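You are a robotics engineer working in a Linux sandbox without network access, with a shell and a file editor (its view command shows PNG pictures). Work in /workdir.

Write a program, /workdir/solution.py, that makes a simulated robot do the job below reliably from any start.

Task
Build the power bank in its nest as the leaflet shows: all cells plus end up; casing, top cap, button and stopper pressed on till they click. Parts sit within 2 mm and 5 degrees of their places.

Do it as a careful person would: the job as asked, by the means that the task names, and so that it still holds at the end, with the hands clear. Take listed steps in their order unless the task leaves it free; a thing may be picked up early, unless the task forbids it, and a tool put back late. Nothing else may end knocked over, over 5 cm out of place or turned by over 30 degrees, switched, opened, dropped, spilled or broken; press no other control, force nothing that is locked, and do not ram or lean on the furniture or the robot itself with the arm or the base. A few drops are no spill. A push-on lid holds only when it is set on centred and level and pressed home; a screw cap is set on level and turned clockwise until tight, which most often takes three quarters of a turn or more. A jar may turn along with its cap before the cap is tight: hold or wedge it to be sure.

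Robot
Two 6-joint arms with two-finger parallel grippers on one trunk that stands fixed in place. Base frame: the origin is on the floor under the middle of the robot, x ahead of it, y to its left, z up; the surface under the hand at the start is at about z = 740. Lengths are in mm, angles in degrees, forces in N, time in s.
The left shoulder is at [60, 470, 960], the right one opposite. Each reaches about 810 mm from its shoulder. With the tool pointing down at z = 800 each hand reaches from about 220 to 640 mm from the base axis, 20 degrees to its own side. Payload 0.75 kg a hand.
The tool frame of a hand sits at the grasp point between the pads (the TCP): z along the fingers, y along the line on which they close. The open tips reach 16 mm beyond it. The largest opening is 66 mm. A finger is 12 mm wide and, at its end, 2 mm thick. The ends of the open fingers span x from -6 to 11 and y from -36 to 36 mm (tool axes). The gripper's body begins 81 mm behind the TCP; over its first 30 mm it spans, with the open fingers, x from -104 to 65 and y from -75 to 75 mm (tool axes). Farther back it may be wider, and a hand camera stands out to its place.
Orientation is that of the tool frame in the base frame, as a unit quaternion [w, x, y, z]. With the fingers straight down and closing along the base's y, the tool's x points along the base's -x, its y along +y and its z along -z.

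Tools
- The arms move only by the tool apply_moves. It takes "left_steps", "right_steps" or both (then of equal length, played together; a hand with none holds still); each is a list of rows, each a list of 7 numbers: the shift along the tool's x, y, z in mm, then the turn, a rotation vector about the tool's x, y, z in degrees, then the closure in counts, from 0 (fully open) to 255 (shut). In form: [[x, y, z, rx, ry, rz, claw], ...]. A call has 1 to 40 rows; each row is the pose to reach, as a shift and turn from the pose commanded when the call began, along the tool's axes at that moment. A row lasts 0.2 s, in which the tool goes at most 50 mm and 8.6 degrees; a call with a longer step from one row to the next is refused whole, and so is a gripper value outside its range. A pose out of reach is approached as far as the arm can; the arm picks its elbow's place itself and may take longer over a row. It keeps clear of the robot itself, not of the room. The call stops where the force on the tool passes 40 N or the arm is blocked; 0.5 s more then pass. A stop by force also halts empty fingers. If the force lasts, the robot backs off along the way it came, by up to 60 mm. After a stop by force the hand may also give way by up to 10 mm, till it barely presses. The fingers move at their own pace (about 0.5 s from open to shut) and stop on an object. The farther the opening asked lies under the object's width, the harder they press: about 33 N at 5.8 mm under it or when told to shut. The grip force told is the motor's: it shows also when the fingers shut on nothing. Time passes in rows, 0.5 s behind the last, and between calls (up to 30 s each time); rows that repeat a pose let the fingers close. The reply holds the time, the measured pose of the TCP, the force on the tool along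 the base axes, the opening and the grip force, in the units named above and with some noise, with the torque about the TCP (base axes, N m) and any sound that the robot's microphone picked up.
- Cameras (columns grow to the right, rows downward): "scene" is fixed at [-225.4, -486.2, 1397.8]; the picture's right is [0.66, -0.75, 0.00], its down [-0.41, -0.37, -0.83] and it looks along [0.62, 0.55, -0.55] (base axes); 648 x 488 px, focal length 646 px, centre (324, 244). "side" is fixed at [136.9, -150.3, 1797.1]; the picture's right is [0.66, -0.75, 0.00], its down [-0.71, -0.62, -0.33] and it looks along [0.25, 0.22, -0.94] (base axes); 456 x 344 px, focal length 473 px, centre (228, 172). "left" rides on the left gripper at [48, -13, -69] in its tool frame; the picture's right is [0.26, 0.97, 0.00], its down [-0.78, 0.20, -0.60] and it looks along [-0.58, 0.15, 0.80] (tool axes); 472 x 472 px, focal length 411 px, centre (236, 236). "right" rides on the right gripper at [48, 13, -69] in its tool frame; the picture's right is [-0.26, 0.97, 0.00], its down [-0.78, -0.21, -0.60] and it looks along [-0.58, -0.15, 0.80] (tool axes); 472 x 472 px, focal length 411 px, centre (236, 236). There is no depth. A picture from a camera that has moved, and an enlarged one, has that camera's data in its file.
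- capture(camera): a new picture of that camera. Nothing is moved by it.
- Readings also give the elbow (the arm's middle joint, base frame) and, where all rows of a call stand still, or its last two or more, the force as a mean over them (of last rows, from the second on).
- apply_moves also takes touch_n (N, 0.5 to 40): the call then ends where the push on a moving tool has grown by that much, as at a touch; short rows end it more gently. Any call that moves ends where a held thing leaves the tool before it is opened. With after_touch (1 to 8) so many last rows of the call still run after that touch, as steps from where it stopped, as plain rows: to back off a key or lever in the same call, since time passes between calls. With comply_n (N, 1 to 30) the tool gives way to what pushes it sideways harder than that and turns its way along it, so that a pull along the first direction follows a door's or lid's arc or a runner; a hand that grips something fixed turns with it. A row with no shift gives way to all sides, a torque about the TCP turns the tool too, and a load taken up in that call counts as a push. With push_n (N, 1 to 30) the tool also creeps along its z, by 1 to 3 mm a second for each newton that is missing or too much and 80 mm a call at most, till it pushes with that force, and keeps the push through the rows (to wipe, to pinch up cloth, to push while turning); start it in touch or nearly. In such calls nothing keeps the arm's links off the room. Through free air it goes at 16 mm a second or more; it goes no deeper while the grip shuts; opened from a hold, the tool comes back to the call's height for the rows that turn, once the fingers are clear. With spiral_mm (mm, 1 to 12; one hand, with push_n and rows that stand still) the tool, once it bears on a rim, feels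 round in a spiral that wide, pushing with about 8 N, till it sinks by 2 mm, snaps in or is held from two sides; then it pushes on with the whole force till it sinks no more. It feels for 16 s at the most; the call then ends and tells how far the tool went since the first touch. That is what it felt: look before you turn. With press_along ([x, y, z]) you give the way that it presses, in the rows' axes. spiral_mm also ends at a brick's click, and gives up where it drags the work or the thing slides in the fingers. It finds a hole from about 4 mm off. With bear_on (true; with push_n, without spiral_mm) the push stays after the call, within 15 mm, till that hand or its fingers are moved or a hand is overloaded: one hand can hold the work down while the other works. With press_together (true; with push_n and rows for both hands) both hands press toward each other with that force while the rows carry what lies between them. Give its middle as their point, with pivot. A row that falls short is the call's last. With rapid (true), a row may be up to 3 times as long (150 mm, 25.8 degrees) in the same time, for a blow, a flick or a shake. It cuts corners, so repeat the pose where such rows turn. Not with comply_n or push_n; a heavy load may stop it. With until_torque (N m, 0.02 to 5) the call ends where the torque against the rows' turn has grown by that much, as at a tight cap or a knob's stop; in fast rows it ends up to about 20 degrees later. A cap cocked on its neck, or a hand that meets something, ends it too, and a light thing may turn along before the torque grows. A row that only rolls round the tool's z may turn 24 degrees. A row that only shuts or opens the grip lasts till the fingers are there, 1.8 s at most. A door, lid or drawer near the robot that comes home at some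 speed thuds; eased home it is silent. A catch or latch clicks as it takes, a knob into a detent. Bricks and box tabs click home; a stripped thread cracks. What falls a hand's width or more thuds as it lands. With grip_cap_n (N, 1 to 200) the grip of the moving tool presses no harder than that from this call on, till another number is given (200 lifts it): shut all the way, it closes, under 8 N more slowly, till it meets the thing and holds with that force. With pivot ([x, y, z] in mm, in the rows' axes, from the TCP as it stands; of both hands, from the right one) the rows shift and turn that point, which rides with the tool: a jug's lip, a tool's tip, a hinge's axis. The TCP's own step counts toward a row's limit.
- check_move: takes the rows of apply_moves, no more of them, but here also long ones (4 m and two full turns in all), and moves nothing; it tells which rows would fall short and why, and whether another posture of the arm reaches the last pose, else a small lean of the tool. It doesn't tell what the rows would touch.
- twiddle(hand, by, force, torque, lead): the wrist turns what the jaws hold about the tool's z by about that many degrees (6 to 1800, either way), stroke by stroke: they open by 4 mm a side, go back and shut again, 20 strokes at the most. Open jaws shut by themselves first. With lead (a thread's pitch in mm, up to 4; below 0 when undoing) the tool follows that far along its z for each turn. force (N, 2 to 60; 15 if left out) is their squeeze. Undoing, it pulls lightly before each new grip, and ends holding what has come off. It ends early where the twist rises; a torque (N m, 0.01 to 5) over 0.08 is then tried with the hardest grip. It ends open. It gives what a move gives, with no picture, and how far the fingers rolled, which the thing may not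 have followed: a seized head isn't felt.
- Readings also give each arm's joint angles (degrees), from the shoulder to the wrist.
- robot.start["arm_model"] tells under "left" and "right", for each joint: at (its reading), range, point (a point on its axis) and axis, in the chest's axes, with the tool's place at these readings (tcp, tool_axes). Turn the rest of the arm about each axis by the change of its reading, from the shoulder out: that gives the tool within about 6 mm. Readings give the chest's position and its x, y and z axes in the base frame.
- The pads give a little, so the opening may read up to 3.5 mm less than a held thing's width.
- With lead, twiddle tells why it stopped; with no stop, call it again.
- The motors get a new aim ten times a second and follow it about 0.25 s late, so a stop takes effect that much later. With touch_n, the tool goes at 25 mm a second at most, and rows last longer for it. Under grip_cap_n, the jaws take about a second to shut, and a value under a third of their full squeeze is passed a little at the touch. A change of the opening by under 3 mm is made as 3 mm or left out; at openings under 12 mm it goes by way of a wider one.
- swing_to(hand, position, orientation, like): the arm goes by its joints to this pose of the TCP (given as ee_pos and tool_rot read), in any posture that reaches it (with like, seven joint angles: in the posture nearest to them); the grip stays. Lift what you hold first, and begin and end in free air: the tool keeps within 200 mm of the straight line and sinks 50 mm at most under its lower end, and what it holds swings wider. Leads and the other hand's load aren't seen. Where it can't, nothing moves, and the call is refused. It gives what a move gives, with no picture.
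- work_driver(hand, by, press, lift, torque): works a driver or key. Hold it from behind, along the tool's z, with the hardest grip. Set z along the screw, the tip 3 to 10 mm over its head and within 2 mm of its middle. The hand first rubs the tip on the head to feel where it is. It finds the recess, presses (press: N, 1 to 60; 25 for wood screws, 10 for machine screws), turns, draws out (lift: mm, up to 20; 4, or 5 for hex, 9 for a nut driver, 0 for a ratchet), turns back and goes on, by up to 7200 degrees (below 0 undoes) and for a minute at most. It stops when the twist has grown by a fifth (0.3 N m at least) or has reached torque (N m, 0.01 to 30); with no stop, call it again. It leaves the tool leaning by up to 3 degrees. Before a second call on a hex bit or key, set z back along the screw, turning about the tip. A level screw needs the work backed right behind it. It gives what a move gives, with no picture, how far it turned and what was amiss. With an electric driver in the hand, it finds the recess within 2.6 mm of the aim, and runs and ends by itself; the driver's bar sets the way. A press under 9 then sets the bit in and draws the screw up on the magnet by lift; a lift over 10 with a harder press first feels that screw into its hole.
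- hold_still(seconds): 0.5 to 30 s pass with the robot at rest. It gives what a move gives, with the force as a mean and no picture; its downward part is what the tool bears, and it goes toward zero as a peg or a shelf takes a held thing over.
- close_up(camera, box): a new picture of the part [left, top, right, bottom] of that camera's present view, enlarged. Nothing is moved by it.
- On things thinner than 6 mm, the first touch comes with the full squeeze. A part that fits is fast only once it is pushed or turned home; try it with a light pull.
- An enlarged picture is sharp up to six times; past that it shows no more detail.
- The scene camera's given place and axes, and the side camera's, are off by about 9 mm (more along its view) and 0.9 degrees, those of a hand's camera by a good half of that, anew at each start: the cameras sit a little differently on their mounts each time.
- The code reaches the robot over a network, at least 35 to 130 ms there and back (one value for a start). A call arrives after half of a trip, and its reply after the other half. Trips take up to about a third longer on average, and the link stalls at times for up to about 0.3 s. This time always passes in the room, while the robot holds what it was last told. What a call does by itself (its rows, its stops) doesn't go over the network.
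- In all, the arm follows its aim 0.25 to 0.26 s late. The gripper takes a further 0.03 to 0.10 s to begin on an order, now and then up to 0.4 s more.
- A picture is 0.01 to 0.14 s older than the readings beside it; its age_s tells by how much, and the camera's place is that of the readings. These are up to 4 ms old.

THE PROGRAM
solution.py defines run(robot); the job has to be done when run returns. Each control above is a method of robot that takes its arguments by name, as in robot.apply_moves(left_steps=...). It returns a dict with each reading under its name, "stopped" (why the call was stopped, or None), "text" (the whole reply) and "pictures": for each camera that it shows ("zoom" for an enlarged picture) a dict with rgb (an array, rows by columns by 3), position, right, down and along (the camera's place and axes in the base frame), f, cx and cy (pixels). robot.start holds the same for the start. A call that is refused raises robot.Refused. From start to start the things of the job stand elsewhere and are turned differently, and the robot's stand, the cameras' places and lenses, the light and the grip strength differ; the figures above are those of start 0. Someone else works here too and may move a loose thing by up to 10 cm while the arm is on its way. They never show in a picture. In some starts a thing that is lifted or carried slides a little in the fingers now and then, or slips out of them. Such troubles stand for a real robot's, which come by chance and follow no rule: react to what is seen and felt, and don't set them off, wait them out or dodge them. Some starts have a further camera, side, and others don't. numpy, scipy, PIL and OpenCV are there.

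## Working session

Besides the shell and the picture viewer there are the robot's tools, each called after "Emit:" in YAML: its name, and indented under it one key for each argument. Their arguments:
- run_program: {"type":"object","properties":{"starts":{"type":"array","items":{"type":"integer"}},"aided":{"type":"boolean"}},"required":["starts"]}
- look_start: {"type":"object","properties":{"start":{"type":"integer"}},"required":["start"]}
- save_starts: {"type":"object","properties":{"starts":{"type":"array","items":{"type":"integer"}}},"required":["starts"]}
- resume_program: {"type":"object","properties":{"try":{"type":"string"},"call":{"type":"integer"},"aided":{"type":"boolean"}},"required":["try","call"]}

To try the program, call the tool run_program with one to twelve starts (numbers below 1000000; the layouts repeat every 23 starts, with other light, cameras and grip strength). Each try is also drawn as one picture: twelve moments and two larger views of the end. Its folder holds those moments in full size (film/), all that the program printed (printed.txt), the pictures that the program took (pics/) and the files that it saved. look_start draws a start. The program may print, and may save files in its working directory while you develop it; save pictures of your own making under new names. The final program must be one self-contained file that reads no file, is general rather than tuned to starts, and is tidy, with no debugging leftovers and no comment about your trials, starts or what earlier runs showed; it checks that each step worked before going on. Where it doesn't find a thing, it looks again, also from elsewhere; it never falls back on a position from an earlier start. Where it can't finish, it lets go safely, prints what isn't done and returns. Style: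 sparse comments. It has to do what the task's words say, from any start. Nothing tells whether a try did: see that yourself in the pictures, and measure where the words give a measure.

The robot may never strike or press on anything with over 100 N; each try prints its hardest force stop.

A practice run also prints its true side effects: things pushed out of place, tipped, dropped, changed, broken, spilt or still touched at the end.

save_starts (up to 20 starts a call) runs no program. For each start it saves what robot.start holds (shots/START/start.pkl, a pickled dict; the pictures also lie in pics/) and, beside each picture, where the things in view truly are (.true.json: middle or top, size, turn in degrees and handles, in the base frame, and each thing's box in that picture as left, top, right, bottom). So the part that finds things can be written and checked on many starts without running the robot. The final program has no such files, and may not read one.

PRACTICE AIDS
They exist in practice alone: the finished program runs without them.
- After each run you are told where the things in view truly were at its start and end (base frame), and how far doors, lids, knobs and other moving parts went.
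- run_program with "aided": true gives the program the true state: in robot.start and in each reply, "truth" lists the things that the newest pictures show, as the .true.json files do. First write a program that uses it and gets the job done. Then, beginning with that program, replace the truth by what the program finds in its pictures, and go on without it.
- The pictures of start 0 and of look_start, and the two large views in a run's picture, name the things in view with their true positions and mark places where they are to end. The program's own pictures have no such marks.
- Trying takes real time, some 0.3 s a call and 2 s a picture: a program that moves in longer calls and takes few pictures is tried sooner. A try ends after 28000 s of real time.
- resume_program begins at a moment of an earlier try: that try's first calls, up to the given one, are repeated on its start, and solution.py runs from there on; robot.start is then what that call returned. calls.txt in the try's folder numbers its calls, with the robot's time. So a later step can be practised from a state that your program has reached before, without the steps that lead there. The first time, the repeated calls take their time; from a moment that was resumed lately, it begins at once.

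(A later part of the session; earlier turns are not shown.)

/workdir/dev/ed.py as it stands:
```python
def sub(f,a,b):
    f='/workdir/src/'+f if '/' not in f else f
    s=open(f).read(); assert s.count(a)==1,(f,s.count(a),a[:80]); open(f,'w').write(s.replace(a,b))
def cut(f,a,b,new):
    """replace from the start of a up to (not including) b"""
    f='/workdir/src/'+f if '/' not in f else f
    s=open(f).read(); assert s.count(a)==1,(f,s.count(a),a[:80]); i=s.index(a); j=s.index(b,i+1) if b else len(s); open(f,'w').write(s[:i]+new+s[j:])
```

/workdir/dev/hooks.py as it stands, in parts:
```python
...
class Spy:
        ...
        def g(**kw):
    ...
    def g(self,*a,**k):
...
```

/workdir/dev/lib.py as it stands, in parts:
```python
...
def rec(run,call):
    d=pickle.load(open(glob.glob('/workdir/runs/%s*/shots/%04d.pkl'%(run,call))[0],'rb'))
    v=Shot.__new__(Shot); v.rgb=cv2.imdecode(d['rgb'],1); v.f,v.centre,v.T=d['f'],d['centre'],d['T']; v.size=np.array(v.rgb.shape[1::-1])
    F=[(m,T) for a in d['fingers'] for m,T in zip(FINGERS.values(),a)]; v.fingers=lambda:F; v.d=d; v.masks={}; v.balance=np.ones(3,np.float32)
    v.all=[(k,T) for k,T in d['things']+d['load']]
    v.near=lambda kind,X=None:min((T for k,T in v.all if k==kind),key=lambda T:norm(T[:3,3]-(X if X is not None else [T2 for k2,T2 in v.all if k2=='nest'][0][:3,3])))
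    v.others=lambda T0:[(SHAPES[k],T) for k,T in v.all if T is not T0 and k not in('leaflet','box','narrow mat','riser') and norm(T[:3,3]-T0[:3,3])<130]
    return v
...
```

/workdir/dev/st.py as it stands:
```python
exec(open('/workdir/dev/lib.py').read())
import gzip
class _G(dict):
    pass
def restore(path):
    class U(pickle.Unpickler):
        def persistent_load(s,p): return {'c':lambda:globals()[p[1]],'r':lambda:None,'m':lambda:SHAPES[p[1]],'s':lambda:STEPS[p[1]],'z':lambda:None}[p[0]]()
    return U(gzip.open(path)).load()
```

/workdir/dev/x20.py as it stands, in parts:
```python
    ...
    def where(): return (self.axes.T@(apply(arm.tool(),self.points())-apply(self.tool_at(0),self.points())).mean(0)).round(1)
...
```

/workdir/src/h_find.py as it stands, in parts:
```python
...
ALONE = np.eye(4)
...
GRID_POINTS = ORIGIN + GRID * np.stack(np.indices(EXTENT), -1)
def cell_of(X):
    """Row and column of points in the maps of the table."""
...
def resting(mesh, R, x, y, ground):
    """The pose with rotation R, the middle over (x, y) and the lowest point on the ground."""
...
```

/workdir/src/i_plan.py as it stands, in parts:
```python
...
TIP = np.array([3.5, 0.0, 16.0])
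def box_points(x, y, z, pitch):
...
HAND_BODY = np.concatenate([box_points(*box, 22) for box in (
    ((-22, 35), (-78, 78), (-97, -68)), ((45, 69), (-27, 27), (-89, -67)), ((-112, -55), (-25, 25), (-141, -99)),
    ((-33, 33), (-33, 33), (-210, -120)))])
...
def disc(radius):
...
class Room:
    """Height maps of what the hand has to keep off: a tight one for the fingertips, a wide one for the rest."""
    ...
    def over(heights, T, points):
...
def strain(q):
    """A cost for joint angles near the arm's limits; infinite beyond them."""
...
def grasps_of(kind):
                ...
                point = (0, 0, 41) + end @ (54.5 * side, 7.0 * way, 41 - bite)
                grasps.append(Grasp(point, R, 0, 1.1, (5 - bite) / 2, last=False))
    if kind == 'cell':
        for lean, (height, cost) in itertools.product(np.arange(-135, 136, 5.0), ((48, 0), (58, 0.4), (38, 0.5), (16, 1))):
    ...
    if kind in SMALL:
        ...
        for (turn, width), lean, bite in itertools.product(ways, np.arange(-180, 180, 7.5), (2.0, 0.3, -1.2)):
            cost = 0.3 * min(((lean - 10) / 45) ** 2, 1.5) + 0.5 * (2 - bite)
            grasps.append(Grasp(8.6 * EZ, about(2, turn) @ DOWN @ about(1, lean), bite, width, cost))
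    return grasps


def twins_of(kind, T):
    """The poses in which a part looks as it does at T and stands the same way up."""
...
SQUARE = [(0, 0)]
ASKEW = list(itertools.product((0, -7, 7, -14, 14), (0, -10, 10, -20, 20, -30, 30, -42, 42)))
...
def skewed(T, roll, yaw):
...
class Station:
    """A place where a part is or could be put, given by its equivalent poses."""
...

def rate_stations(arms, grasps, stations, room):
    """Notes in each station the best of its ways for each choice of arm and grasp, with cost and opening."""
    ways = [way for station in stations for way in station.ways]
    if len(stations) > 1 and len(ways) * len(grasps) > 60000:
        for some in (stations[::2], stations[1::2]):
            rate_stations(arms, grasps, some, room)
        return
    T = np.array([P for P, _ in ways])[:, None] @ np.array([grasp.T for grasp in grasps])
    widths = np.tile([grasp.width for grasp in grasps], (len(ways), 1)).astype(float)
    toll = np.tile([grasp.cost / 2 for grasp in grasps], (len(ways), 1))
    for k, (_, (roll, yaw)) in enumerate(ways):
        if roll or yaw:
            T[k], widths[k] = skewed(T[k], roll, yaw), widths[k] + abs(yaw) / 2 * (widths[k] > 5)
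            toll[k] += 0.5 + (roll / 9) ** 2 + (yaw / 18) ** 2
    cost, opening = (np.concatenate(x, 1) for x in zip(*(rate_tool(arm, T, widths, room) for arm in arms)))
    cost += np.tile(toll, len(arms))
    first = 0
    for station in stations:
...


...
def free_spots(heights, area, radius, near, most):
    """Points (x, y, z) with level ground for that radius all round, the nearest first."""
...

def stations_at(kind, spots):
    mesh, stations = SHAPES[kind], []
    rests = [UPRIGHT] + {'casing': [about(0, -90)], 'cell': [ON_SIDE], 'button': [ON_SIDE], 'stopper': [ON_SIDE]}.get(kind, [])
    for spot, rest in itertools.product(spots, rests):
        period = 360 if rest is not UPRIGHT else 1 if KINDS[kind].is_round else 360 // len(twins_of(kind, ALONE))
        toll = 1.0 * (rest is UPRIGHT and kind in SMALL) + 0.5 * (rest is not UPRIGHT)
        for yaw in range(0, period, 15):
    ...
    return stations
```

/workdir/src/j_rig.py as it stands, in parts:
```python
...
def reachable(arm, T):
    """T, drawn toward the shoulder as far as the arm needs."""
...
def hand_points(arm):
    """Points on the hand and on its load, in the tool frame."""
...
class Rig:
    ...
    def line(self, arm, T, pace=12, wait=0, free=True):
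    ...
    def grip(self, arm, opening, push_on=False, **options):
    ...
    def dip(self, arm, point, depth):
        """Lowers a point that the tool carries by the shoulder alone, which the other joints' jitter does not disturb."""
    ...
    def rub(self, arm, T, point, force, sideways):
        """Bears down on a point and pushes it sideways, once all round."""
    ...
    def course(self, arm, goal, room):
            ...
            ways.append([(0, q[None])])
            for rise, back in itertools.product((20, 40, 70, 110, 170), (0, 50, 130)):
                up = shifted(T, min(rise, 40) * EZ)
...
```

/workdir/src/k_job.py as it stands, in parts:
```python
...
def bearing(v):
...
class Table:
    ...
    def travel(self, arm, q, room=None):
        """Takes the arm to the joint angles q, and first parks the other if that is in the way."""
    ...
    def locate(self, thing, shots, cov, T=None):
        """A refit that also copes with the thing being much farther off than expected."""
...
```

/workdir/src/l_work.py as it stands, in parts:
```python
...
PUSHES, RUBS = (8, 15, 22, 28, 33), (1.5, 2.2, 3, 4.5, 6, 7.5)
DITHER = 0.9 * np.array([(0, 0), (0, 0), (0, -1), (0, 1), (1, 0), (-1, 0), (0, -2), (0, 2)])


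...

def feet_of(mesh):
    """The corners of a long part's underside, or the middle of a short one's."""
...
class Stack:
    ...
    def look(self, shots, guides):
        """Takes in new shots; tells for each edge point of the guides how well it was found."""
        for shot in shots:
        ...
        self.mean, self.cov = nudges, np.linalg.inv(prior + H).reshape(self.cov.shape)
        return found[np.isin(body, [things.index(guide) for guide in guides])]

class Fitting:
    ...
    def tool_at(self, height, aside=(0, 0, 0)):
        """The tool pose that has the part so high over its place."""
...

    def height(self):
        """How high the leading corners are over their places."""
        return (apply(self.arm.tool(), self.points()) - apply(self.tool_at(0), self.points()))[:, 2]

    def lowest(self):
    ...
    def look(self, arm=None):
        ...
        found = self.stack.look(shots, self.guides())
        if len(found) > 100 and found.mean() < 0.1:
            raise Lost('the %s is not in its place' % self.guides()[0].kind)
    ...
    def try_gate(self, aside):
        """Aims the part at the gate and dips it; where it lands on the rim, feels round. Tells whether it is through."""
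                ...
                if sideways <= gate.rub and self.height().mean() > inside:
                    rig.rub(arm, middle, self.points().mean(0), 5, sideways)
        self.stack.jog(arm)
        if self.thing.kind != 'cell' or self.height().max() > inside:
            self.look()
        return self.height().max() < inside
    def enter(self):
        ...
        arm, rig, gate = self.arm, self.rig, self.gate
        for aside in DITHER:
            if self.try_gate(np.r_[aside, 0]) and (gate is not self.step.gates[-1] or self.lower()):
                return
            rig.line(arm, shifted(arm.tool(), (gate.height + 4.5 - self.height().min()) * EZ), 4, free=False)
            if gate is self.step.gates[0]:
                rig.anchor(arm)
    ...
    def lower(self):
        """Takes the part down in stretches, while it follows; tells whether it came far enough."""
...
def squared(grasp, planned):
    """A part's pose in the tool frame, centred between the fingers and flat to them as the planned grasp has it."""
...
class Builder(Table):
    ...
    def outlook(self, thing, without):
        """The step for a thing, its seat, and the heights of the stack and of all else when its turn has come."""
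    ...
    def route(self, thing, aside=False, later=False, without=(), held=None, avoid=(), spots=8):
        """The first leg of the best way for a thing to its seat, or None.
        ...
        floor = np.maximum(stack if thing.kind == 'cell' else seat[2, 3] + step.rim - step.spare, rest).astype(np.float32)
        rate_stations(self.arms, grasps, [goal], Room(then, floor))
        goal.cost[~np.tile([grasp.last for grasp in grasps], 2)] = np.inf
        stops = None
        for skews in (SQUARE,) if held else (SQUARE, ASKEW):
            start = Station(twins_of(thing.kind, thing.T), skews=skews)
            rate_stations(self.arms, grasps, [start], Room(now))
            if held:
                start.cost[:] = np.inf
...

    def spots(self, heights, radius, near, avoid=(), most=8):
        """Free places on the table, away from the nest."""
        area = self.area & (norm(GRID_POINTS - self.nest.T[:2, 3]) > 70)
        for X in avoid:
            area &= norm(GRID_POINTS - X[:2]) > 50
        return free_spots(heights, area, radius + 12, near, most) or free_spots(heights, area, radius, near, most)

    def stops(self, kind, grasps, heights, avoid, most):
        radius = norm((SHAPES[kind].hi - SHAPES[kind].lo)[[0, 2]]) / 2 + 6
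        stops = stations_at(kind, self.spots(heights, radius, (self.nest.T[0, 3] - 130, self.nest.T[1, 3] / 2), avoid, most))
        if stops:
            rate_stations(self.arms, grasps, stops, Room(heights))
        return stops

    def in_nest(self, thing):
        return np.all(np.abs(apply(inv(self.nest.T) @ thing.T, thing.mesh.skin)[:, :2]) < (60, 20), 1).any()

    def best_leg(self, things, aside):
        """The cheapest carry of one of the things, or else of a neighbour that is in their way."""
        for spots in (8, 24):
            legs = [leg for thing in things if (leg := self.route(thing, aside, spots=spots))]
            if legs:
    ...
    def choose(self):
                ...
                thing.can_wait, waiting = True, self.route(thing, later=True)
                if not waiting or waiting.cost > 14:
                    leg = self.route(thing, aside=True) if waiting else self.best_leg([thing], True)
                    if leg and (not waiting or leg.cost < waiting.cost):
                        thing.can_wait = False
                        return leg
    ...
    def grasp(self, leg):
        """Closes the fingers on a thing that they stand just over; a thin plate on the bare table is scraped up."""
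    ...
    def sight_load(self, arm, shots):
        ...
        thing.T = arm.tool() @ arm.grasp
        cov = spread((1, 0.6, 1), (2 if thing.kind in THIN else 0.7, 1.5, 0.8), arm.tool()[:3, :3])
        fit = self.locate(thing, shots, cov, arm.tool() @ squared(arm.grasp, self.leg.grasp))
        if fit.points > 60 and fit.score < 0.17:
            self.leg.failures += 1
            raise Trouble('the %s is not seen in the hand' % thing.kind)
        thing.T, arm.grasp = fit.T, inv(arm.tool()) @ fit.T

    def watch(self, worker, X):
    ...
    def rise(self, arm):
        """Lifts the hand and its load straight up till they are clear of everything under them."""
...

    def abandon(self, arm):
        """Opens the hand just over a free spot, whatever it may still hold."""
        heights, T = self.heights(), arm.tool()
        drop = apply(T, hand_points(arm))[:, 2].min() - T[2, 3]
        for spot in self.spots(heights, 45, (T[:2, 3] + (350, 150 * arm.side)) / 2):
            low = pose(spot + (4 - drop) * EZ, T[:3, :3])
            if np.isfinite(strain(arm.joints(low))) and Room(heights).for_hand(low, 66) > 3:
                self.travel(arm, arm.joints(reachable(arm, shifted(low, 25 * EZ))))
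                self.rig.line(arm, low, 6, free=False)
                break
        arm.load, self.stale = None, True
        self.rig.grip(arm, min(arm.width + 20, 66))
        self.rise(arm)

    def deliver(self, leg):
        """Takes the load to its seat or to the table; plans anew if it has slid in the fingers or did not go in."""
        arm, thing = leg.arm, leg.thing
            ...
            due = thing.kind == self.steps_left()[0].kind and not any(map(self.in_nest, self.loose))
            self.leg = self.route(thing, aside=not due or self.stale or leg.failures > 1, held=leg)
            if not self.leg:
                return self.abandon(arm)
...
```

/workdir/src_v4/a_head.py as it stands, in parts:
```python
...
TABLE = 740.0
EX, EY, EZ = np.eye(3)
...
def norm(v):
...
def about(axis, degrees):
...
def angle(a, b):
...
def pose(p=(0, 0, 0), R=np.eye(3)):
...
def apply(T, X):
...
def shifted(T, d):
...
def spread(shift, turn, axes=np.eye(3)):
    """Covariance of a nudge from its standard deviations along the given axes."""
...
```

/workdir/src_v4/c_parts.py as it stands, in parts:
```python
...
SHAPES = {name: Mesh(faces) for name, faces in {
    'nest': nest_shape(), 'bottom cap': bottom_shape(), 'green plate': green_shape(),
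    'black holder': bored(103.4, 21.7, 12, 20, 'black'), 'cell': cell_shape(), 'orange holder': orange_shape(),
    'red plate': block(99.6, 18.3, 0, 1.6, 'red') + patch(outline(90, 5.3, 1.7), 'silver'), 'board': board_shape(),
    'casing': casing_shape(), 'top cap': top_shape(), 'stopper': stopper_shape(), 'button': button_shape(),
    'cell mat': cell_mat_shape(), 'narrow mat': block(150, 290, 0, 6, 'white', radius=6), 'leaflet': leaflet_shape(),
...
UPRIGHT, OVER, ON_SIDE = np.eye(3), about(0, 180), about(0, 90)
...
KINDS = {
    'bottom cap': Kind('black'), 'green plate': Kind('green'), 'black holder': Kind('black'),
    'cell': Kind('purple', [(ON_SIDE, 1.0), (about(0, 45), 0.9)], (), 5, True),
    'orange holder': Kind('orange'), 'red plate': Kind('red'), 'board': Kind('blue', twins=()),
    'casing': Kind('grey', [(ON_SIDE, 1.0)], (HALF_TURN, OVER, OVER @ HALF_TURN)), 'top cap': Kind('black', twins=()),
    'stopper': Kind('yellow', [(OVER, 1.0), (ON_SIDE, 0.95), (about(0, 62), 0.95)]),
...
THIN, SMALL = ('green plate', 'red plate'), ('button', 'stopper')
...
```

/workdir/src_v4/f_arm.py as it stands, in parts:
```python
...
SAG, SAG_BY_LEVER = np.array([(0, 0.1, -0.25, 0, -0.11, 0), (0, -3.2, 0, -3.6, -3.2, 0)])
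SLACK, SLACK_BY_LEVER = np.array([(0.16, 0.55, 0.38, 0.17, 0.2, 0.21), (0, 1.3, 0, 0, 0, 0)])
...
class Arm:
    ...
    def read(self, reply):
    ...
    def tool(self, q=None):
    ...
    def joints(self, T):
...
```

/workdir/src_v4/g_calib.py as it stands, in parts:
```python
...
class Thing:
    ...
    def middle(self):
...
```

View /workdir/tmp/m1.png

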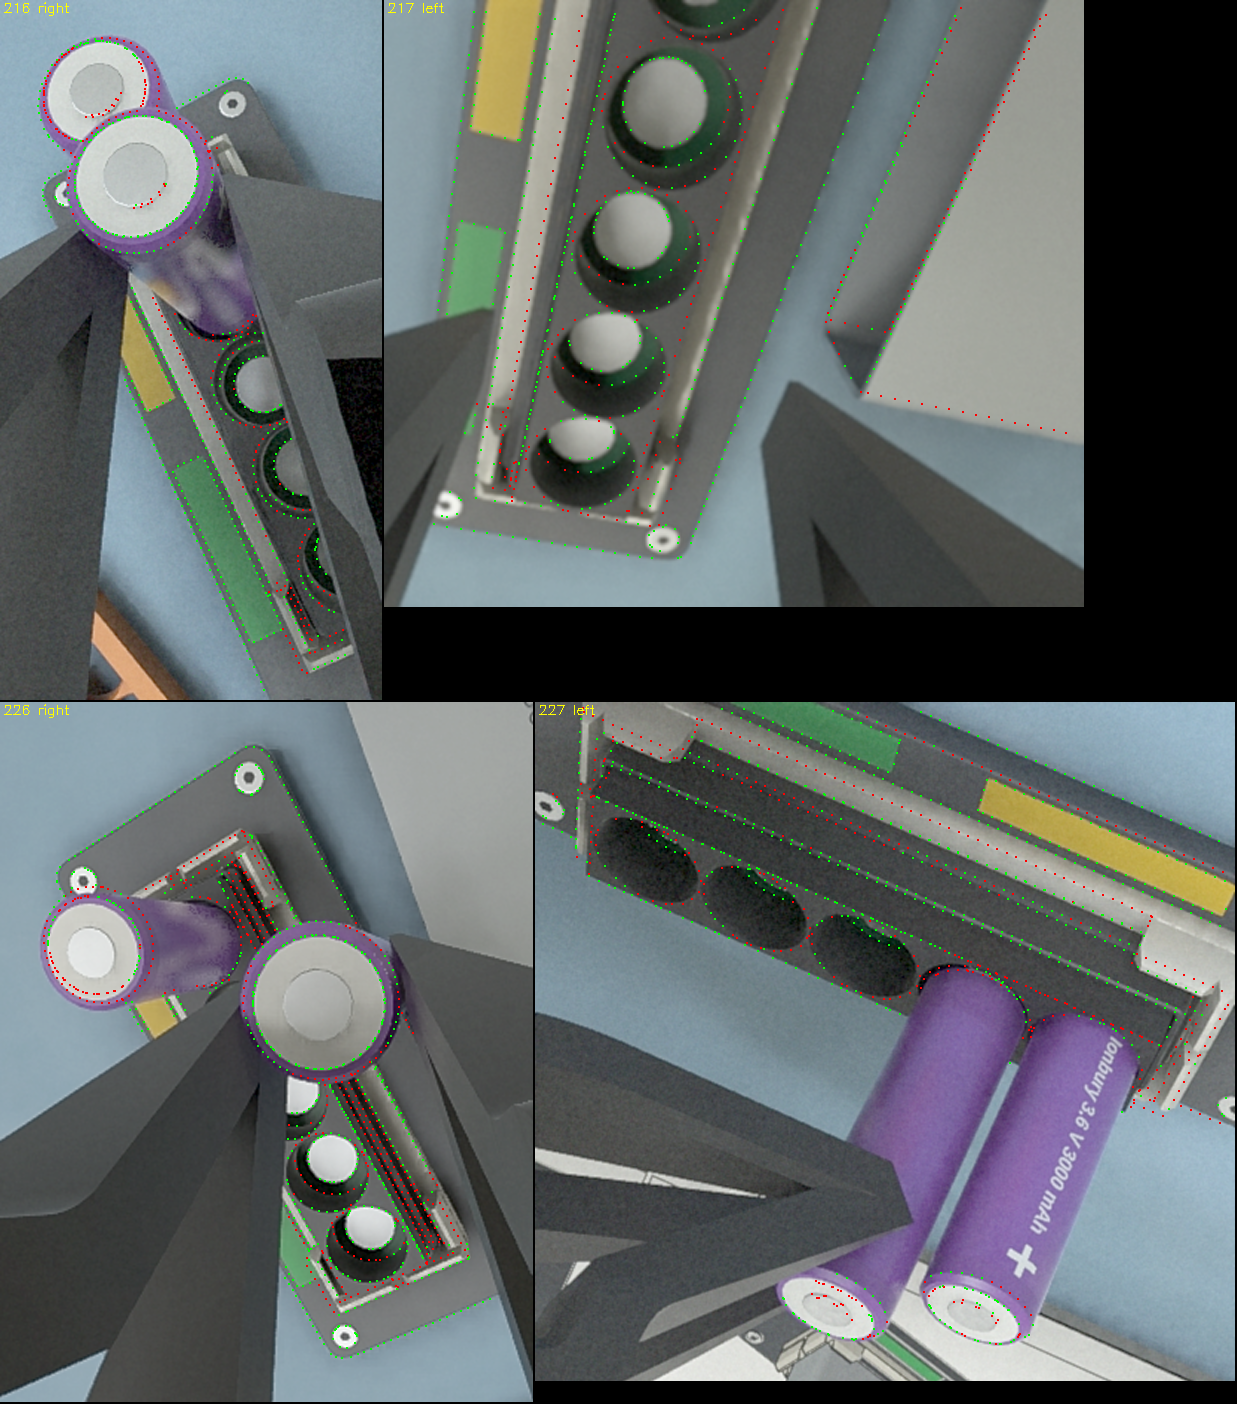

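```bash
cd /workdir; sed -i "s#'/workdir/runs/%s\*/shots#'/workdir/runs/%s/shots#" dev/lib.py; cat > tmp/t.py <<'E'
exec(open('/workdir/dev/st.py').read())
for d in sorted(glob.glob('/workdir/runs/034_start*')):
    F=sorted(glob.glob(d+'/st/*'))
    for f in (F[len(F)//4],F[-1]):
        j=restore(f); print(d[-7:],f[-8:-4],*['%s slack %s sag %s'%(a.name[0],((a.slack-SLACK)*100).round().astype(int),((a.sag-SAG)*100).round().astype(int)) for a in j.arms])
E
OMP_NUM_THREADS=1 timeout 100 python3 tmp/t.py | sed 's/  */ /g' | cut -c1-230
```

```text
start10 0166 l slack [-4 -1 -2 -5 2 -8] sag [ 0 0 -3 8 8 -15] r slack [ 1 -4 7 4 6 1] sag [-4 6 -1 3 5 1]
start10 0709 l slack [ 1 2 -1 0 3 0] sag [ 2 1 -9 1 13 -11] r slack [ 7 1 6 12 6 10] sag [-8 9 -5 -4 8 7]
start11 0233 l slack [ 3 2 4 1 -6 -12] sag [ -4 4 -8 2 8 -13] r slack [ 8 -4 9 0 -11 6] sag [ -9 7 -12 2 13 -9]
start11 0993 l slack [ 1 -6 10 0 3 -1] sag [ -1 3 -12 -2 9 -2] r slack [10 9 6 6 7 11] sag [ 5 -25 12 -18 11 10]
_start2 0159 l slack [ 4 -3 3 -1 -3 -3] sag [-4 -1 -5 -2 6 -5] r slack [ -2 -1 5 -1 -1 -10] sag [ -6 13 -11 2 9 1]
_start2 0747 l slack [-2 2 11 4 5 -6] sag [-2 -4 0 -2 4 -1] r slack [ 4 1 7 -8 -1 -8] sag [-6 3 -3 5 9 -2]
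start23 0180 l slack [ 2 -12 4 2 8 2] sag [ 3 3 -6 0 7 -1] r slack [ 5 -12 -4 0 1 3] sag [ 2 5 -3 1 5 9]
start23 0820 l slack [ 0 -2 12 -4 11 0] sag [ 0 7 -12 -4 16 -3] r slack [-3 -2 6 -9 9 -2] sag [-8 -3 -1 3 9 -8]
start24 0110 l slack [-8 -6 10 -3 -2 -7] sag [ -9 7 -11 -1 7 -13] r slack [ 2 0 5 1 -1 -9] sag [-6 4 -2 7 3 -8]
start24 0677 l slack [ 1 -6 9 -2 1 -6] sag [ 0 -3 6 2 2 -8] r slack [ 0 -3 4 -1 7 -5] sag [ -1 3 -18 0 21 2]
start28 0149 l slack [ 2 4 -2 1 -5 -9] sag [ 1 4 -9 -1 10 -5] r slack [ 0 -3 12 7 2 6] sag [-1 18 -7 1 -1 3]
start28 0761 l slack [ 5 1 6 -2 7 -1] sag [ 6 1 -8 -2 9 -1] r slack [-6 -2 8 -2 -4 -2] sag [ -1 10 -12 1 13 6]
_start3 0154 l slack [ 2 3 10 -1 -3 -2] sag [ 1 -3 0 4 -3 -2] r slack [-2 1 -8 -3 -3 0] sag [-5 2 -9 4 11 -3]
_start3 0830 l slack [ 5 3 12 -4 -11 2] sag [ 0 14 -22 0 13 -3] r slack [ 0 2 -2 -3 -8 1] sag [ 1 4 -8 3 8 6]
start30 0291 l slack [ 5 -5 11 -7 8 -6] sag [ 3 -4 -4 0 0 -4] r slack [ 2 -12 2 7 5 5] sag [-4 9 -4 -6 7 8]
start30 0894 l slack [ 2 -8 12 0 11 -6] sag [ 1 3 -4 -2 12 -5] r slack [ 2 -10 5 4 -2 -1] sag [ 2 8 -6 -4 13 10]
start32 0337 l slack [ -5 -8 -1 -3 10 -12] sag [-1 6 -9 3 13 -7] r slack [ 2 8 7 -5 4 -11] sag [-2 -1 -9 -3 8 6]
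start32 0988 l slack [ 9 0 -2 2 8 2] sag [-2 2 -3 1 13 -6] r slack [ 5 -1 8 0 -6 -7] sag [-3 -5 3 -1 2 -1]
_start4 0176 l slack [-3 3 10 -4 3 -2] sag [-3 -2 -4 2 5 -7] r slack [-2 -1 5 0 9 2] sag [ 1 2 -2 -3 7 1]
_start4 1036 l slack [ 5 4 5 4 -3 1] sag [ 3 1 -16 2 17 -4] r slack [ 2 2 2 3 -6 -2] sag [ -1 4 -12 0 16 5]
_start6 0227 l slack [ 0 -4 12 -2 3 -2] sag [ 3 4 -10 -2 13 -2] r slack [ 3 -11 3 3 2 -2] sag [-1 7 -3 -3 8 5]
_start6 0879 l slack [ 0 -9 10 -1 0 -5] sag [ 3 4 -14 -2 13 -2] r slack [ 2 -10 9 -5 -6 -2] sag [ 0 10 -10 -4 13 8]
_start8 0137 l slack [-1 9 12 -1 -4 -3] sag [ -2 -1 3 5 2 -12] r slack [-1 -7 -9 -8 -6 -4] sag [ -2 11 -11 -8 12 8]
_start8 0687 l slack [ -6 -12 -2 0 -7 -9] sag [ 7 7 -16 2 16 -3] r slack [-1 -8 3 -1 4 1] sag [-1 0 7 6 -6 1]
```

```bash
cd /workdir; cp -r src src_v5; python3 - <<'E'
exec(open('/workdir/dev/ed.py').read())
# A: swing of a part taken askew
sub('i_plan.py','''def rate_stations(arms, grasps, stations, room):
    """Notes in each station the best of its ways for each choice of arm and grasp, with cost and opening."""
    ways = [way for station in stations for way in station.ways]
    if len(stations) > 1 and len(ways) * len(grasps) > 60000:
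        for some in (stations[::2], stations[1::2]):
            rate_stations(arms, grasps, some, room)
        return
''','''def swing_toll(mesh, P, T, yaw, room):
    """The cost of what a part at P runs into as it turns to line up with the fingers at the tool poses T."""
    pinch, points = apply(T, TIP[None])[:, 0], box_points(*zip(mesh.lo, mesh.hi), 15)
    swung = np.array([pose(pinch - pinch @ R.T, R) @ P for R in about(2, (yaw / 2, yaw))])
    tight, wide = (-room.over(heights, swung, points).min(0) for heights in (room.tight, room.wide))
    return np.where(tight > 24, np.inf, 0.1 * np.maximum(wide, 0))


def rate_stations(arms, kind, grasps, stations, room):
    """Notes in each station the best of its ways for each choice of arm and grasp, with cost and opening."""
    ways = [way for station in stations for way in station.ways]
    if len(stations) > 1 and len(ways) * len(grasps) > 60000:
        for some in (stations[::2], stations[1::2]):
            rate_stations(arms, kind, grasps, some, room)
        return
''')
sub('i_plan.py','''    for k, (_, (roll, yaw)) in enumerate(ways):
        if roll or yaw:
            T[k], widths[k] = skewed(T[k], roll, yaw), widths[k] + abs(yaw) / 2 * (widths[k] > 5)
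            toll[k] += 0.5 + (roll / 9) ** 2 + (yaw / 18) ** 2
''','''    for k, (P, (roll, yaw)) in enumerate(ways):
        if yaw and SHAPES[kind].hi[0] > 45:
            toll[k] += swing_toll(SHAPES[kind], P, T[k], yaw, room)
        if roll or yaw:
            T[k], widths[k] = skewed(T[k], roll, yaw), widths[k] + abs(yaw) / 2 * (widths[k] > 5)
            toll[k] += (0.5 + (roll / 9) ** 2 + (yaw / 18) ** 2) * (2 if kind in SMALL else 1)
''')
sub('i_plan.py','''            cost = 0.3 * min(((lean - 10) / 45) ** 2, 1.5) + 0.5 * (2 - bite)
''','''            cost = 0.3 * min(((lean - 10) / 45) ** 2, 1.5) + 0.5 * (2 - bite) + turn / 60
''')
sub('i_plan.py',"""    rests = [UPRIGHT] + {'casing': [about(0, -90)], 'cell': [ON_SIDE], 'button': [ON_SIDE], 'stopper': [ON_SIDE]}.get(kind, [])
    for spot, rest in itertools.product(spots, rests):
        period = 360 if rest is not UPRIGHT else 1 if KINDS[kind].is_round else 360 // len(twins_of(kind, ALONE))
""","""    rests = [ON_SIDE, OVER] if kind in SMALL else {'casing': [about(0, -90)], 'cell': [ON_SIDE]}.get(kind, [])
    for spot, rest in itertools.product(spots, [UPRIGHT, *rests]):
        period = 360 if abs(rest[2, 2]) < 0.5 else 1 if KINDS[kind].is_round else 360 // len(twins_of(kind, ALONE))
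""")
sub('l_work.py',"rate_stations(self.arms, grasps, [goal], Room(then, floor))","rate_stations(self.arms, thing.kind, grasps, [goal], Room(then, floor))")
sub('l_work.py',"rate_stations(self.arms, grasps, stops, Room(heights))","rate_stations(self.arms, kind, grasps, stops, Room(heights))")
# D: snug last resort
sub('l_work.py','''        stops = None
        for skews in (SQUARE,) if held else (SQUARE, ASKEW):
            start = Station(twins_of(thing.kind, thing.T), skews=skews)
            rate_stations(self.arms, grasps, [start], Room(now))
''','''        # As a last resort the hand goes nearer to the tall furniture than it likes to.
        snug = np.where(now > self.fixed, now, np.maximum(cv2.erode(self.fixed, disc(5)), np.minimum(self.fixed, TABLE + 25)))
        stops = None
        for skews, heights in ((SQUARE, now), (ASKEW, now), (ASKEW, snug))[:1 if held else 3]:
            start = Station(twins_of(thing.kind, thing.T), skews=skews)
            rate_stations(self.arms, thing.kind, grasps, [start], Room(heights, now))
''')
sub('l_work.py','''                if not waiting or waiting.cost > 14:
                    leg = self.route(thing, aside=True) if waiting else self.best_leg([thing], True)
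                    if leg and (not waiting or leg.cost < waiting.cost):
''','''                if not waiting or waiting.cost > 8:
                    leg = self.route(thing, aside=True) if waiting else self.best_leg([thing], True)
                    if leg and (not waiting or leg.cost < waiting.cost - 0.5):
''')
# B: is the stack still there?
sub('l_work.py','''tells for each edge point of the guides how well it was found."""''','''tells for each edge point of the guides and the last part how well it was found."""''')
sub('l_work.py',"[things.index(guide) for guide in guides])]","[things.index(thing) for thing in (*guides, self.things[-1])])]")
sub('l_work.py',"if len(found) > 100 and found.mean() < 0.1:","if len(shots) > 1 and len(found) > 100 and found.mean() < 0.1:")
# gates
sub('l_work.py',"DITHER = 0.9 * np.array([(0, 0), (0, 0), (0, -1), (0, 1), (1, 0), (-1, 0), (0, -2), (0, 2)])\n",
 "# Where a gate may truly be, from where the pictures have it.\nBIASES = 0.3 * np.array(list(itertools.product(range(-8, 9), repeat=2)))\n")
sub('l_work.py','''def feet_of(mesh):''','''def passing(offsets, play):
    """How likely a part at each of the offsets is to pass a gate, for each bias."""
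    return np.exp(-0.5 * norm((offsets[:, None] - BIASES) / play) ** 2)


def feet_of(mesh):''')
sub('l_work.py','''    def height(self):
        """How high the leading corners are over their places."""
        return (apply(self.arm.tool(), self.points()) - apply(self.tool_at(0), self.points()))[:, 2]
''','''    def offsets(self):
        """How far the leading corners are from their places, in the nest's axes."""
        return (apply(self.arm.tool(), self.points()) - apply(self.tool_at(0), self.points())) @ self.axes

    def height(self):
        return self.offsets()[:, 2]
''')
sub('l_work.py','''                    rig.rub(arm, middle, self.points().mean(0), 5, sideways)
''','''                    rig.rub(arm, middle, self.points().mean(0), 5, sideways)
        elif self.height().min() > inside:
            rig.dip(arm, self.points().mean(0), self.height().mean() - depth + 2.2)
''')
sub('l_work.py','''        for aside in DITHER:
            if self.try_gate(np.r_[aside, 0]) and (gate is not self.step.gates[-1] or self.lower()):
                return
            rig.line(arm, shifted(arm.tool(), (gate.height + 4.5 - self.height().min()) * EZ), 4, free=False)
''','''        belief, drifts = (1 + 2 * norm(BIASES) ** 2) ** -1.5, [np.zeros(2)]
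        for _ in range(8):
            aim = BIASES[np.argmax(passing(BIASES, np.add(gate.play, 0.1)) @ belief)] - np.mean(drifts, 0)
            if self.try_gate(np.r_[aim, 0]) and (gate is not self.step.gates[-1] or self.lower()):
                return
            landed = (self.offsets() - 2 * self.uphill)[:, :2]
            belief *= 1 - 0.85 * passing(landed, gate.play).min(0)
            drifts.append(np.clip(landed.mean(0) - aim, -0.8, 0.8))
            rig.line(arm, shifted(arm.tool(), (gate.height + 5.5 - self.height().min()) * EZ), 4, free=False)
''')
# C: small parts may twist in the fingers
sub('l_work.py','''        cov = spread((1, 0.6, 1), (2 if thing.kind in THIN else 0.7, 1.5, 0.8), arm.tool()[:3, :3])
        fit = self.locate(thing, shots, cov, arm.tool() @ squared(arm.grasp, self.leg.grasp))
        if fit.points > 60 and fit.score < 0.17:
            self.leg.failures += 1
''','''        cov = spread((1, 0.6, 1), (2 if thing.kind in THIN else 0.7, 1.5, 0.8), arm.tool()[:3, :3])
        fit = self.locate(thing, shots, cov, arm.tool() @ squared(arm.grasp, self.leg.grasp))
        if thing.kind in SMALL and fit.score < 0.35:
            fit = max(fit, self.locate(thing, shots, spread(1.2, 6)), key=lambda fit: fit.score)
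        if fit.points > 60 and fit.score < 0.17:
            self.leg.failures += 2
''')
sub('l_work.py','''            self.leg = self.route(thing, aside=not due or self.stale or leg.failures > 1, held=leg)
''','''            twisted = angle(arm.grasp[:3, :3] @ leg.grasp.T[:3, 1], EY) > 14 and not KINDS[thing.kind].is_round
            self.leg = self.route(thing, aside=not due or twisted or self.stale or leg.failures > 1, held=leg)
''')
# E: abandon
cut('l_work.py','    def abandon(self, arm):','    def deliver','''    def abandon(self, arm):
        """Opens the hand just over a free spot, or else just over what is under it, whatever it may still hold."""
        heights, T, opening = self.heights(), arm.tool(), min(arm.width + 20, 66)
        room, points = Room(heights), hand_points(arm)
        for spot in self.spots(heights, 45, (T[:2, 3] + (350, 150 * arm.side)) / 2):
            above = pose((*spot[:2], T[2, 3]), T[:3, :3])
            low = shifted(above, (4 - room.over(room.tight, above, points)) * EZ)
            if np.isfinite(strain(arm.joints(low))) and apply(low, TIP)[2] < spot[2] + norm(np.ptp(points[len(HAND_BODY):], axis=0)):
                self.travel(arm, arm.joints(reachable(arm, shifted(low, 25 * EZ))))
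                break
        self.rig.line(arm, shifted(arm.tool(), (4 - room.over(room.tight, arm.tool(), points)) * EZ), 6, free=False)
        arm.load, self.stale = None, True
        self.rig.grip(arm, opening)
        self.rise(arm)

''')
sub('j_rig.py',"(20, 40, 70, 110, 170), (0, 50, 130)","(20, 40, 70, 110, 160, 220), (0, 50, 130)")
E
grep -n "def hand_points" -A8 src/j_rig.py
```

```text
20:def hand_points(arm):
21-    """Points on the hand and on its load, in the tool frame."""
22-    points = [opened(FINGER_ENDS[::3], max(arm.width, arm.opening)), opened(FINGER_ROOTS, arm.width), HAND_BODY]
23-    if arm.load:
24-        points.append(apply(arm.grasp, box_points(*zip(arm.load.mesh.lo, arm.load.mesh.hi), 15)))
25-    return np.concatenate(points)
26-
27-
28-def ways_along(q0, path):
```

```bash
cd /workdir; python3 - <<'E'
exec(open('/workdir/dev/ed.py').read())
cut('l_work.py','    def abandon(self, arm):','    def deliver','''    def abandon(self, arm):
        """Opens the hand just over a free spot, or else just over what is under it, whatever it may still hold."""
        heights, T = self.heights(), arm.tool()
        room, points = Room(heights), hand_points(arm)
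        drop = apply(T, points)[:, 2].min() - T[2, 3]
        spots = self.spots(heights, 40, (T[:2, 3] + (350, 150 * arm.side)) / 2, most=16)
        for yaw, spot in itertools.product((0, 30, -30, 70, -70), spots):
            low = pose(spot + (4 - drop) * EZ, about(2, yaw) @ T[:3, :3])
            if np.isfinite(strain(arm.joints(low))) and room.over(room.wide, low, points) > 2:
                self.travel(arm, arm.joints(reachable(arm, shifted(low, 25 * EZ))))
                break
        self.rig.line(arm, shifted(arm.tool(), (4 - room.over(room.tight, arm.tool(), points)) * EZ), 6, free=False)
        arm.load, self.stale = None, True
        self.rig.grip(arm, min(arm.width + 20, 66))
        self.rise(arm)

''')
E
cat > tmp/t.py <<'E'
exec(open('/workdir/dev/st.py').read())
def show(l): print(l and (l.thing.kind,l.arm.name,round(l.cost,1),l.last,l.end[:3,3].round(),l.opening,(l.start@l.hold)[:3,2].round(2),apply(l.grasp.T,TIP).round(1)),'cpu %.0f'%time.process_time())
job=restore('/workdir/runs/034_start8/st/0365.pkl')
c=max((t for t in job.loose if t.kind=="cell"),key=lambda t:t.T[0,3]); show(job.route(c))
job=restore('/workdir/runs/034_start8/st/0075.pkl')
c=[t for t in job.loose if t.kind=="stopper"][0]; show(job.route(c))
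job=restore('/workdir/runs/034_start32/st/0492.pkl')
c=[t for t in job.loose if t.kind=="casing"][0]; show(job.route(c))
job=restore('/workdir/runs/034_start32/st/0054.pkl')
c=[t for t in job.loose if t.kind=="casing"][0]; show(job.route(c,later=True)); show(job.route(c,aside=True))
job=restore('/workdir/runs/034_start30/st/0875.pkl')
c=[t for t in job.loose if t.kind=="stopper"][0]; show(job.route(c))
E
OMP_NUM_THREADS=1 timeout 300 python3 tmp/t.py | sed 's/  */ /g' | cut -c1-230; nproc
```

```text
('cell', 'right', np.float64(5.0), True, array([488., -46., 756.]), np.float64(32.0), array([ 0.61, 0.35, -0.71]), array([-2.5, 0. , 55.5])) cpu 1
('stopper', 'right', np.float64(18.4), False, array([ 377., -187., 751.]), np.float64(41.1), array([ 0.61, 0.03, -0.79]), array([-0. , -0.7, 7.6])) cpu 3
None cpu 4
None cpu 5
None cpu 6
('stopper', 'left', np.float64(9.2), True, array([437., 153., 836.]), np.float64(36.1), array([ 0.13, -0.12, -0.98]), array([-0. , -0.3, 6.6])) cpu 7
2
```

```bash
cd /workdir; cat > tmp/t.py <<'E'
exec(open('/workdir/dev/st.py').read())
job=restore('/workdir/runs/034_start32/st/0054.pkl')
c=[t for t in job.loose if t.kind=="casing"][0]
for t in job.furniture+job.loose: 
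    if norm(t.middle()-c.middle())<200: print(t.kind,t.middle().round(),bearing(t.T[:3,0]).round())
room=job.room([c]); G=grasps_of('casing'); _s=swing_toll
swing_toll=lambda *a:0
st=Station(twins_of('casing',c.T),skews=ASKEW); rate_stations(job.arms,'casing',G,[st],room)
for k in np.argsort(st.cost)[:8]:
    P,(roll,yaw)=st.ways[st.way[k]]; g=G[k%len(G)]; T=P@g.T
    pinch=apply(T,TIP); pts=box_points(*zip(c.mesh.lo,c.mesh.hi),15); R=about(2,yaw); X=apply(pose(pinch-R@pinch,R)@P,pts); d=room.tight[cell_of(X)]-X[:,2]
    print(k//len(G),'%.1f'%st.cost[k],roll,yaw,pinch.round(),T[:3,2].round(2),'depth %.0f at'%d.max(),X[d.argmax()].round())
E
OMP_NUM_THREADS=1 timeout 300 python3 tmp/t.py | sed 's/  */ /g' | cut -c1-230
```

```text
nest [489. -30. 749.] -90.0
leaflet [726. -24. 872.] -90.0
black holder [416. 28. 746.] 98.0
casing [579. 6. 754.] -97.0
0 0.8 0 0 [549. 65. 747.] [ 0.66 -0.09 -0.75] depth 0 at [545. 66. 740.]
0 0.8 0 0 [549. 65. 747.] [ 0.66 -0.09 -0.75] depth 0 at [545. 66. 740.]
0 0.9 0 0 [550. 65. 747.] [ 0.72 -0.1 -0.69] depth 0 at [545. 66. 740.]
0 0.9 0 0 [550. 65. 747.] [ 0.72 -0.1 -0.69] depth 0 at [545. 66. 740.]
0 0.9 0 0 [549. 65. 747.] [ 0.66 -0.09 -0.75] depth 0 at [545. 66. 740.]
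0 0.9 0 0 [549. 65. 747.] [ 0.66 -0.09 -0.75] depth 0 at [545. 66. 740.]
0 0.9 0 0 [548. 66. 747.] [ 0.57 -0.08 -0.81] depth 0 at [545. 66. 740.]
0 0.9 0 0 [548. 66. 747.] [ 0.57 -0.08 -0.81] depth 0 at [545. 66. 740.]
```

```bash
cd /workdir; cat > tmp/t.py <<'E'
exec(open('/workdir/dev/st.py').read())
job=restore('/workdir/runs/034_start32/st/0054.pkl')
c=[t for t in job.loose if t.kind=="casing"][0]
_c=cheapest_route; G=grasps_of('casing')
def cheapest_route(start,between,goal,direct=True):
    r=_c(start,between,goal,direct); f=np.flatnonzero(np.isfinite(start.cost))
    print(len(start.ways),len(between),r[0],'start ok',len(f),'goal ok',np.isfinite(goal.cost).sum())
    if between:
        C=np.array([s.cost for s in between])
        for k in f[:14]: print('  ',k//len(G),apply(G[k%len(G)].T,TIP).round(),G[k%len(G)].T[:3,2].round(2),'%.1f'%start.cost[k],np.isfinite(C[:,k]).sum(), '%.1f'%C[:,k].min())
    return r
job.route(c,aside=True)
step, seat, stack, rest = job.outlook(c,())
print([s.round() for s in job.spots(np.maximum(np.maximum(stack,rest),job.heights([c])),74.6,(359,-15))])
E
OMP_NUM_THREADS=1 timeout 300 python3 tmp/t.py | sed 's/  */ /g' | cut -c1-230 | head -40
```

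```text
2 0 inf start ok 18 goal ok 354
2 36 inf start ok 18 goal ok 354
 0 [-54. 7. 5.] [0. 0.64 0.77] 1.3 1 2.0
 0 [-54. 7. 4.] [0. 0.69 0.72] 0.9 1 1.5
 0 [-54. 7. 3.] [0. 0.75 0.66] 0.8 3 1.6
 0 [-54. 7. 3.] [0. 0.82 0.57] 0.9 5 1.3
 0 [-54. 7. 3.] [0. 0.75 0.66] 0.9 3 1.5
 0 [-54. 7. 3.] [0. 0.82 0.57] 0.9 5 1.4
 0 [54. -7. 3.] [ 0. -0.75 0.66] 0.9 3 1.5
 0 [54. -7. 3.] [ 0. -0.82 0.57] 0.9 5 1.4
 0 [54. -7. 5.] [ 0. -0.64 0.77] 1.3 1 2.0
 0 [54. -7. 4.] [ 0. -0.69 0.72] 0.9 1 1.5
 0 [54. -7. 3.] [ 0. -0.75 0.66] 0.8 3 1.6
 0 [54. -7. 3.] [ 0. -0.82 0.57] 0.9 5 1.3
 1 [-54. -7. 4.] [ 0. -0.69 0.72] 2.1 0 inf
 1 [-54. -7. 3.] [ 0. -0.75 0.66] 1.3 0 inf
90 0 inf start ok 26 goal ok 354
90 36 inf start ok 26 goal ok 354
 0 [-54. 7. 5.] [0. 0.64 0.77] 1.3 1 2.0
 0 [-54. 7. 4.] [0. 0.69 0.72] 0.9 1 1.5
 0 [-54. 7. 3.] [0. 0.75 0.66] 0.8 3 1.6
 0 [-54. 7. 3.] [0. 0.82 0.57] 0.9 5 1.3
 0 [-54. 7. 3.] [0. 0.75 0.66] 0.9 3 1.5
 0 [-54. -7. 3.] [ 0. -0.75 0.66] 5.5 1 1.4
 0 [-54. 7. 3.] [0. 0.82 0.57] 0.9 5 1.4
 0 [-54. -7. 3.] [ 0. -0.82 0.57] 5.4 4 1.3
 0 [54. 7. 3.] [0. 0.75 0.66] 5.5 1 1.4
 0 [54. -7. 3.] [ 0. -0.75 0.66] 0.9 3 1.5
 0 [54. 7. 3.] [0. 0.82 0.57] 5.4 4 1.3
 0 [54. -7. 3.] [ 0. -0.82 0.57] 0.9 5 1.4
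 0 [54. -7. 5.] [ 0. -0.64 0.77] 1.3 1 2.0
 0 [54. -7. 4.] [ 0. -0.69 0.72] 0.9 1 1.5
90 0 inf start ok 26 goal ok 354
90 36 inf start ok 26 goal ok 354
 0 [-54. 7. 5.] [0. 0.64 0.77] 1.3 1 2.0
 0 [-54. 7. 4.] [0. 0.69 0.72] 0.9 1 1.5
 0 [-54. 7. 3.] [0. 0.75 0.66] 0.8 3 1.6
 0 [-54. 7. 3.] [0. 0.82 0.57] 0.9 5 1.3
 0 [-54. 7. 3.] [0. 0.75 0.66] 0.9 3 1.5
 0 [-54. -7. 3.] [ 0. -0.75 0.66] 5.5 1 1.4
```

```bash
cd /workdir; python3 - <<'E'
exec(open('/workdir/dev/ed.py').read())
cut('l_work.py','    def spots(self, heights','    def in_nest','''    def spots(self, heights, radius, near, avoid=(), most=8):
        """Free places on the table, away from the nest, for a thing of that radius that may be turned to fit in."""
        area = self.area & (norm(GRID_POINTS - self.nest.T[:2, 3]) > 35 + 0.75 * radius)
        for X in avoid:
            area &= norm(GRID_POINTS - X[:2]) > 50
        spots = []
        for room in (radius + 12, min(radius, 42)):
            for spot in free_spots(heights, area, room, near, most):
                if len(spots) < most and all(norm(spot - other) > 40 for other in spots):
                    spots.append(spot)
        return spots

    def stops(self, kind, grasps, heights, avoid, most):
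        radius = norm((SHAPES[kind].hi - SHAPES[kind].lo)[[0, 2]]) / 2 + 6
        spots = self.spots(heights, radius, (self.nest.T[0, 3] - 130, self.nest.T[1, 3] / 2), avoid, most)
        stops = stations_at(kind, spots, heights)
        if stops:
            rate_stations(self.arms, kind, grasps, stops, Room(heights))
        return stops

''')
cut('i_plan.py','def stations_at(kind, spots):',None,'''def stations_at(kind, spots, heights):
    """All ways in which a part can lie clear of other things at those spots."""
    mesh, stations = SHAPES[kind], []
    margins, points = [cv2.dilate(heights, disc(radius)) for radius in (5, 9)], box_points(*zip(mesh.lo, mesh.hi), 15)
    rests = [ON_SIDE, OVER] if kind in SMALL else {'casing': [about(0, -90)], 'cell': [ON_SIDE]}.get(kind, [])
    for spot, rest in itertools.product(spots, [UPRIGHT, *rests]):
        period = 360 if abs(rest[2, 2]) < 0.5 else 1 if KINDS[kind].is_round else 360 // len(twins_of(kind, ALONE))
        toll = 1.0 * (rest is UPRIGHT and kind in SMALL) + 0.5 * (rest is not UPRIGHT)
        for yaw in range(0, period, 15):
            T = resting(mesh, about(2, yaw) @ rest, *spot)
            clear, roomy = (margin[cell_of(apply(T, points))].max() < spot[2] + 0.5 for margin in margins)
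            if clear:
                stations.append(Station(twins_of(kind, T), toll + 0.7 * (not roomy)))
    return stations
''')
E
grep -n "def work_area" -A16 src/h_find.py; cat > tmp/t.py <<'E'
exec(open('/workdir/dev/st.py').read())
def show(l): print(l and (l.thing.kind,l.arm.name,round(l.cost,1),l.last,l.end[:3,3].round(),l.opening,(l.start@l.hold)[:3,2].round(2),apply(l.grasp.T,TIP).round(1)),'cpu %.0f'%time.process_time())
job=restore('/workdir/runs/034_start8/st/0075.pkl')
c=[t for t in job.loose if t.kind=="stopper"][0]; show(job.route(c))
job=restore('/workdir/runs/034_start32/st/0492.pkl')
c=[t for t in job.loose if t.kind=="casing"][0]; show(job.route(c))
job=restore('/workdir/runs/034_start32/st/0054.pkl')
c=[t for t in job.loose if t.kind=="casing"][0]; show(job.route(c,later=True)); show(job.route(c,aside=True))
E
OMP_NUM_THREADS=1 timeout 300 python3 tmp/t.py | sed 's/  */ /g' | cut -c1-230
```

```text
282:def work_area(evidence):
283-    """Where the parts of this job can lie: on the table, off the leaflet and the next station."""
284-    x, y = evidence.nest.T[:2, 3]
285-    other, seen = evidence.at('not table', TABLE)
286-    table = cv2.morphologyEx(((other < 0.2) & (seen > 0.5)).astype(np.uint8), cv2.MORPH_OPEN, np.ones((5, 5)))
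287-    table *= region(x - 300, x + 400, y - 485, y + 520)
288-    rows, columns = (np.flatnonzero(table.sum(axis) > 40) for axis in (1, 0))
289-    (x0, y0), (x1, y1) = ORIGIN + GRID * np.array([[rows[0], columns[0]], [rows[-1], columns[-1]]])
290-    behind = height_map([thing.body() for thing in evidence.furniture if thing.kind in ('leaflet', 'box')]) > TABLE + 20
291-    return region(x0 + 8, x1, y0, y1 - 8) & ~behind
292-
293-
294-def shows(shot, bodies, X):
295-    """Which of the points X no body or finger hides in a shot."""
296-    u, Xc = shot.project(X), apply(inv(shot.T), X)
297-    return shot.inside(u, 3) & (Xc[:, 2] > 10) & (cast(shot, [*bodies, *shot.fingers()], u)[0] > Xc[:, 2] - 1.5)
298-
('stopper', 'right', np.float64(18.4), False, array([ 377., -187., 751.]), np.float64(41.1), array([ 0.61, 0.03, -0.79]), array([-0. , -0.7, 7.6])) cpu 2
None cpu 3
None cpu 4
None cpu 6
```

```bash
cd /workdir; cat > tmp/t.py <<'E'
exec(open('/workdir/dev/st.py').read())
_c=cheapest_route; _s=stations_at
def stations_at(kind,spots,h):
    r=_s(kind,spots,h); print('spots',[list(map(int,s)) for s in spots],len(r)); return r
def cheapest_route(start,between,goal,direct=True):
    r=_c(start,between,goal,direct); f=np.flatnonzero(np.isfinite(start.cost))
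    print(len(start.ways),len(between),r[0],'start ok',len(f),'min %.1f'%start.cost.min(),'goal ok',np.isfinite(goal.cost).sum(),[(a.ways[0][0][:3,3].round(),'%.1f %.1f'%(a.cost[k],b.cost[k])) for a,b,k in r[1]])
    if between:
        C=np.isfinite(np.array([s.cost for s in between])); R=C[:,f].any(1); print('   reach1',R.sum(),'grasps',C[R].any(0).sum()); R2=C[:,C[R].any(0)].any(1); print('   reach2',R2.sum(),'upright',sum(abs(s.ways[0][0][2,2])>.9 for s,k in zip(between,R2) if k),'to goal',C[:,np.isfinite(goal.cost)].any(1).sum())
    return r
job=restore('/workdir/runs/034_start32/st/0054.pkl')
c=[t for t in job.loose if t.kind=="casing"][0]
job.route(c,aside=True)
H=job.heights(); im=cv2.applyColorMap(np.clip((H-740)*4,0,255).astype(np.uint8),cv2.COLORMAP_JET); im[~job.area]//=2
cv2.imwrite('/workdir/tmp/m1.png',cv2.resize(im[::-1,::-1],None,fx=1.5,fy=1.5,interpolation=cv2.INTER_NEAREST))
job=restore('/workdir/runs/034_start8/st/0075.pkl')
c=[t for t in job.loose if t.kind=="stopper"][0]; job.route(c)
E
OMP_NUM_THREADS=1 timeout 300 python3 tmp/t.py | sed 's/  */ /g' | cut -c1-260
```

```text
2 0 inf start ok 18 min 0.8 goal ok 354 []
spots [[732, 288, 740], [340, 24, 740], [300, -24, 740], [356, 80, 740], [308, -96, 740], [460, 104, 740], [564, 80, 740], [420, 208, 746]] 67
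2 67 inf start ok 18 min 0.8 goal ok 354 []
 reach1 6 grasps 18
 reach2 8 upright 0 to goal 35
90 0 inf start ok 26 min 0.8 goal ok 354 []
90 67 inf start ok 26 min 0.8 goal ok 354 []
 reach1 8 grasps 24
 reach2 8 upright 0 to goal 35
90 0 inf start ok 26 min 0.8 goal ok 354 []
90 67 inf start ok 26 min 0.8 goal ok 354 []
 reach1 8 grasps 24
 reach2 8 upright 0 to goal 35
2 0 inf start ok 0 min inf goal ok 136 []
90 0 inf start ok 5 min 4.3 goal ok 136 []
spots [[356, -8, 740], [308, -40, 740], [372, 48, 740], [292, 32, 740], [396, -88, 740], [460, 88, 740], [380, -192, 746], [340, 176, 746]] 384
90 384 18.38089973813166 start ok 5 min 4.3 goal ok 136 [(array([579., -43., 752.]), '7.3 2.9'), (array([ 377., -187., 751.]), '1.8 1.4')]
 reach1 82 grasps 248
 reach2 368 upright 176 to goal 217
```

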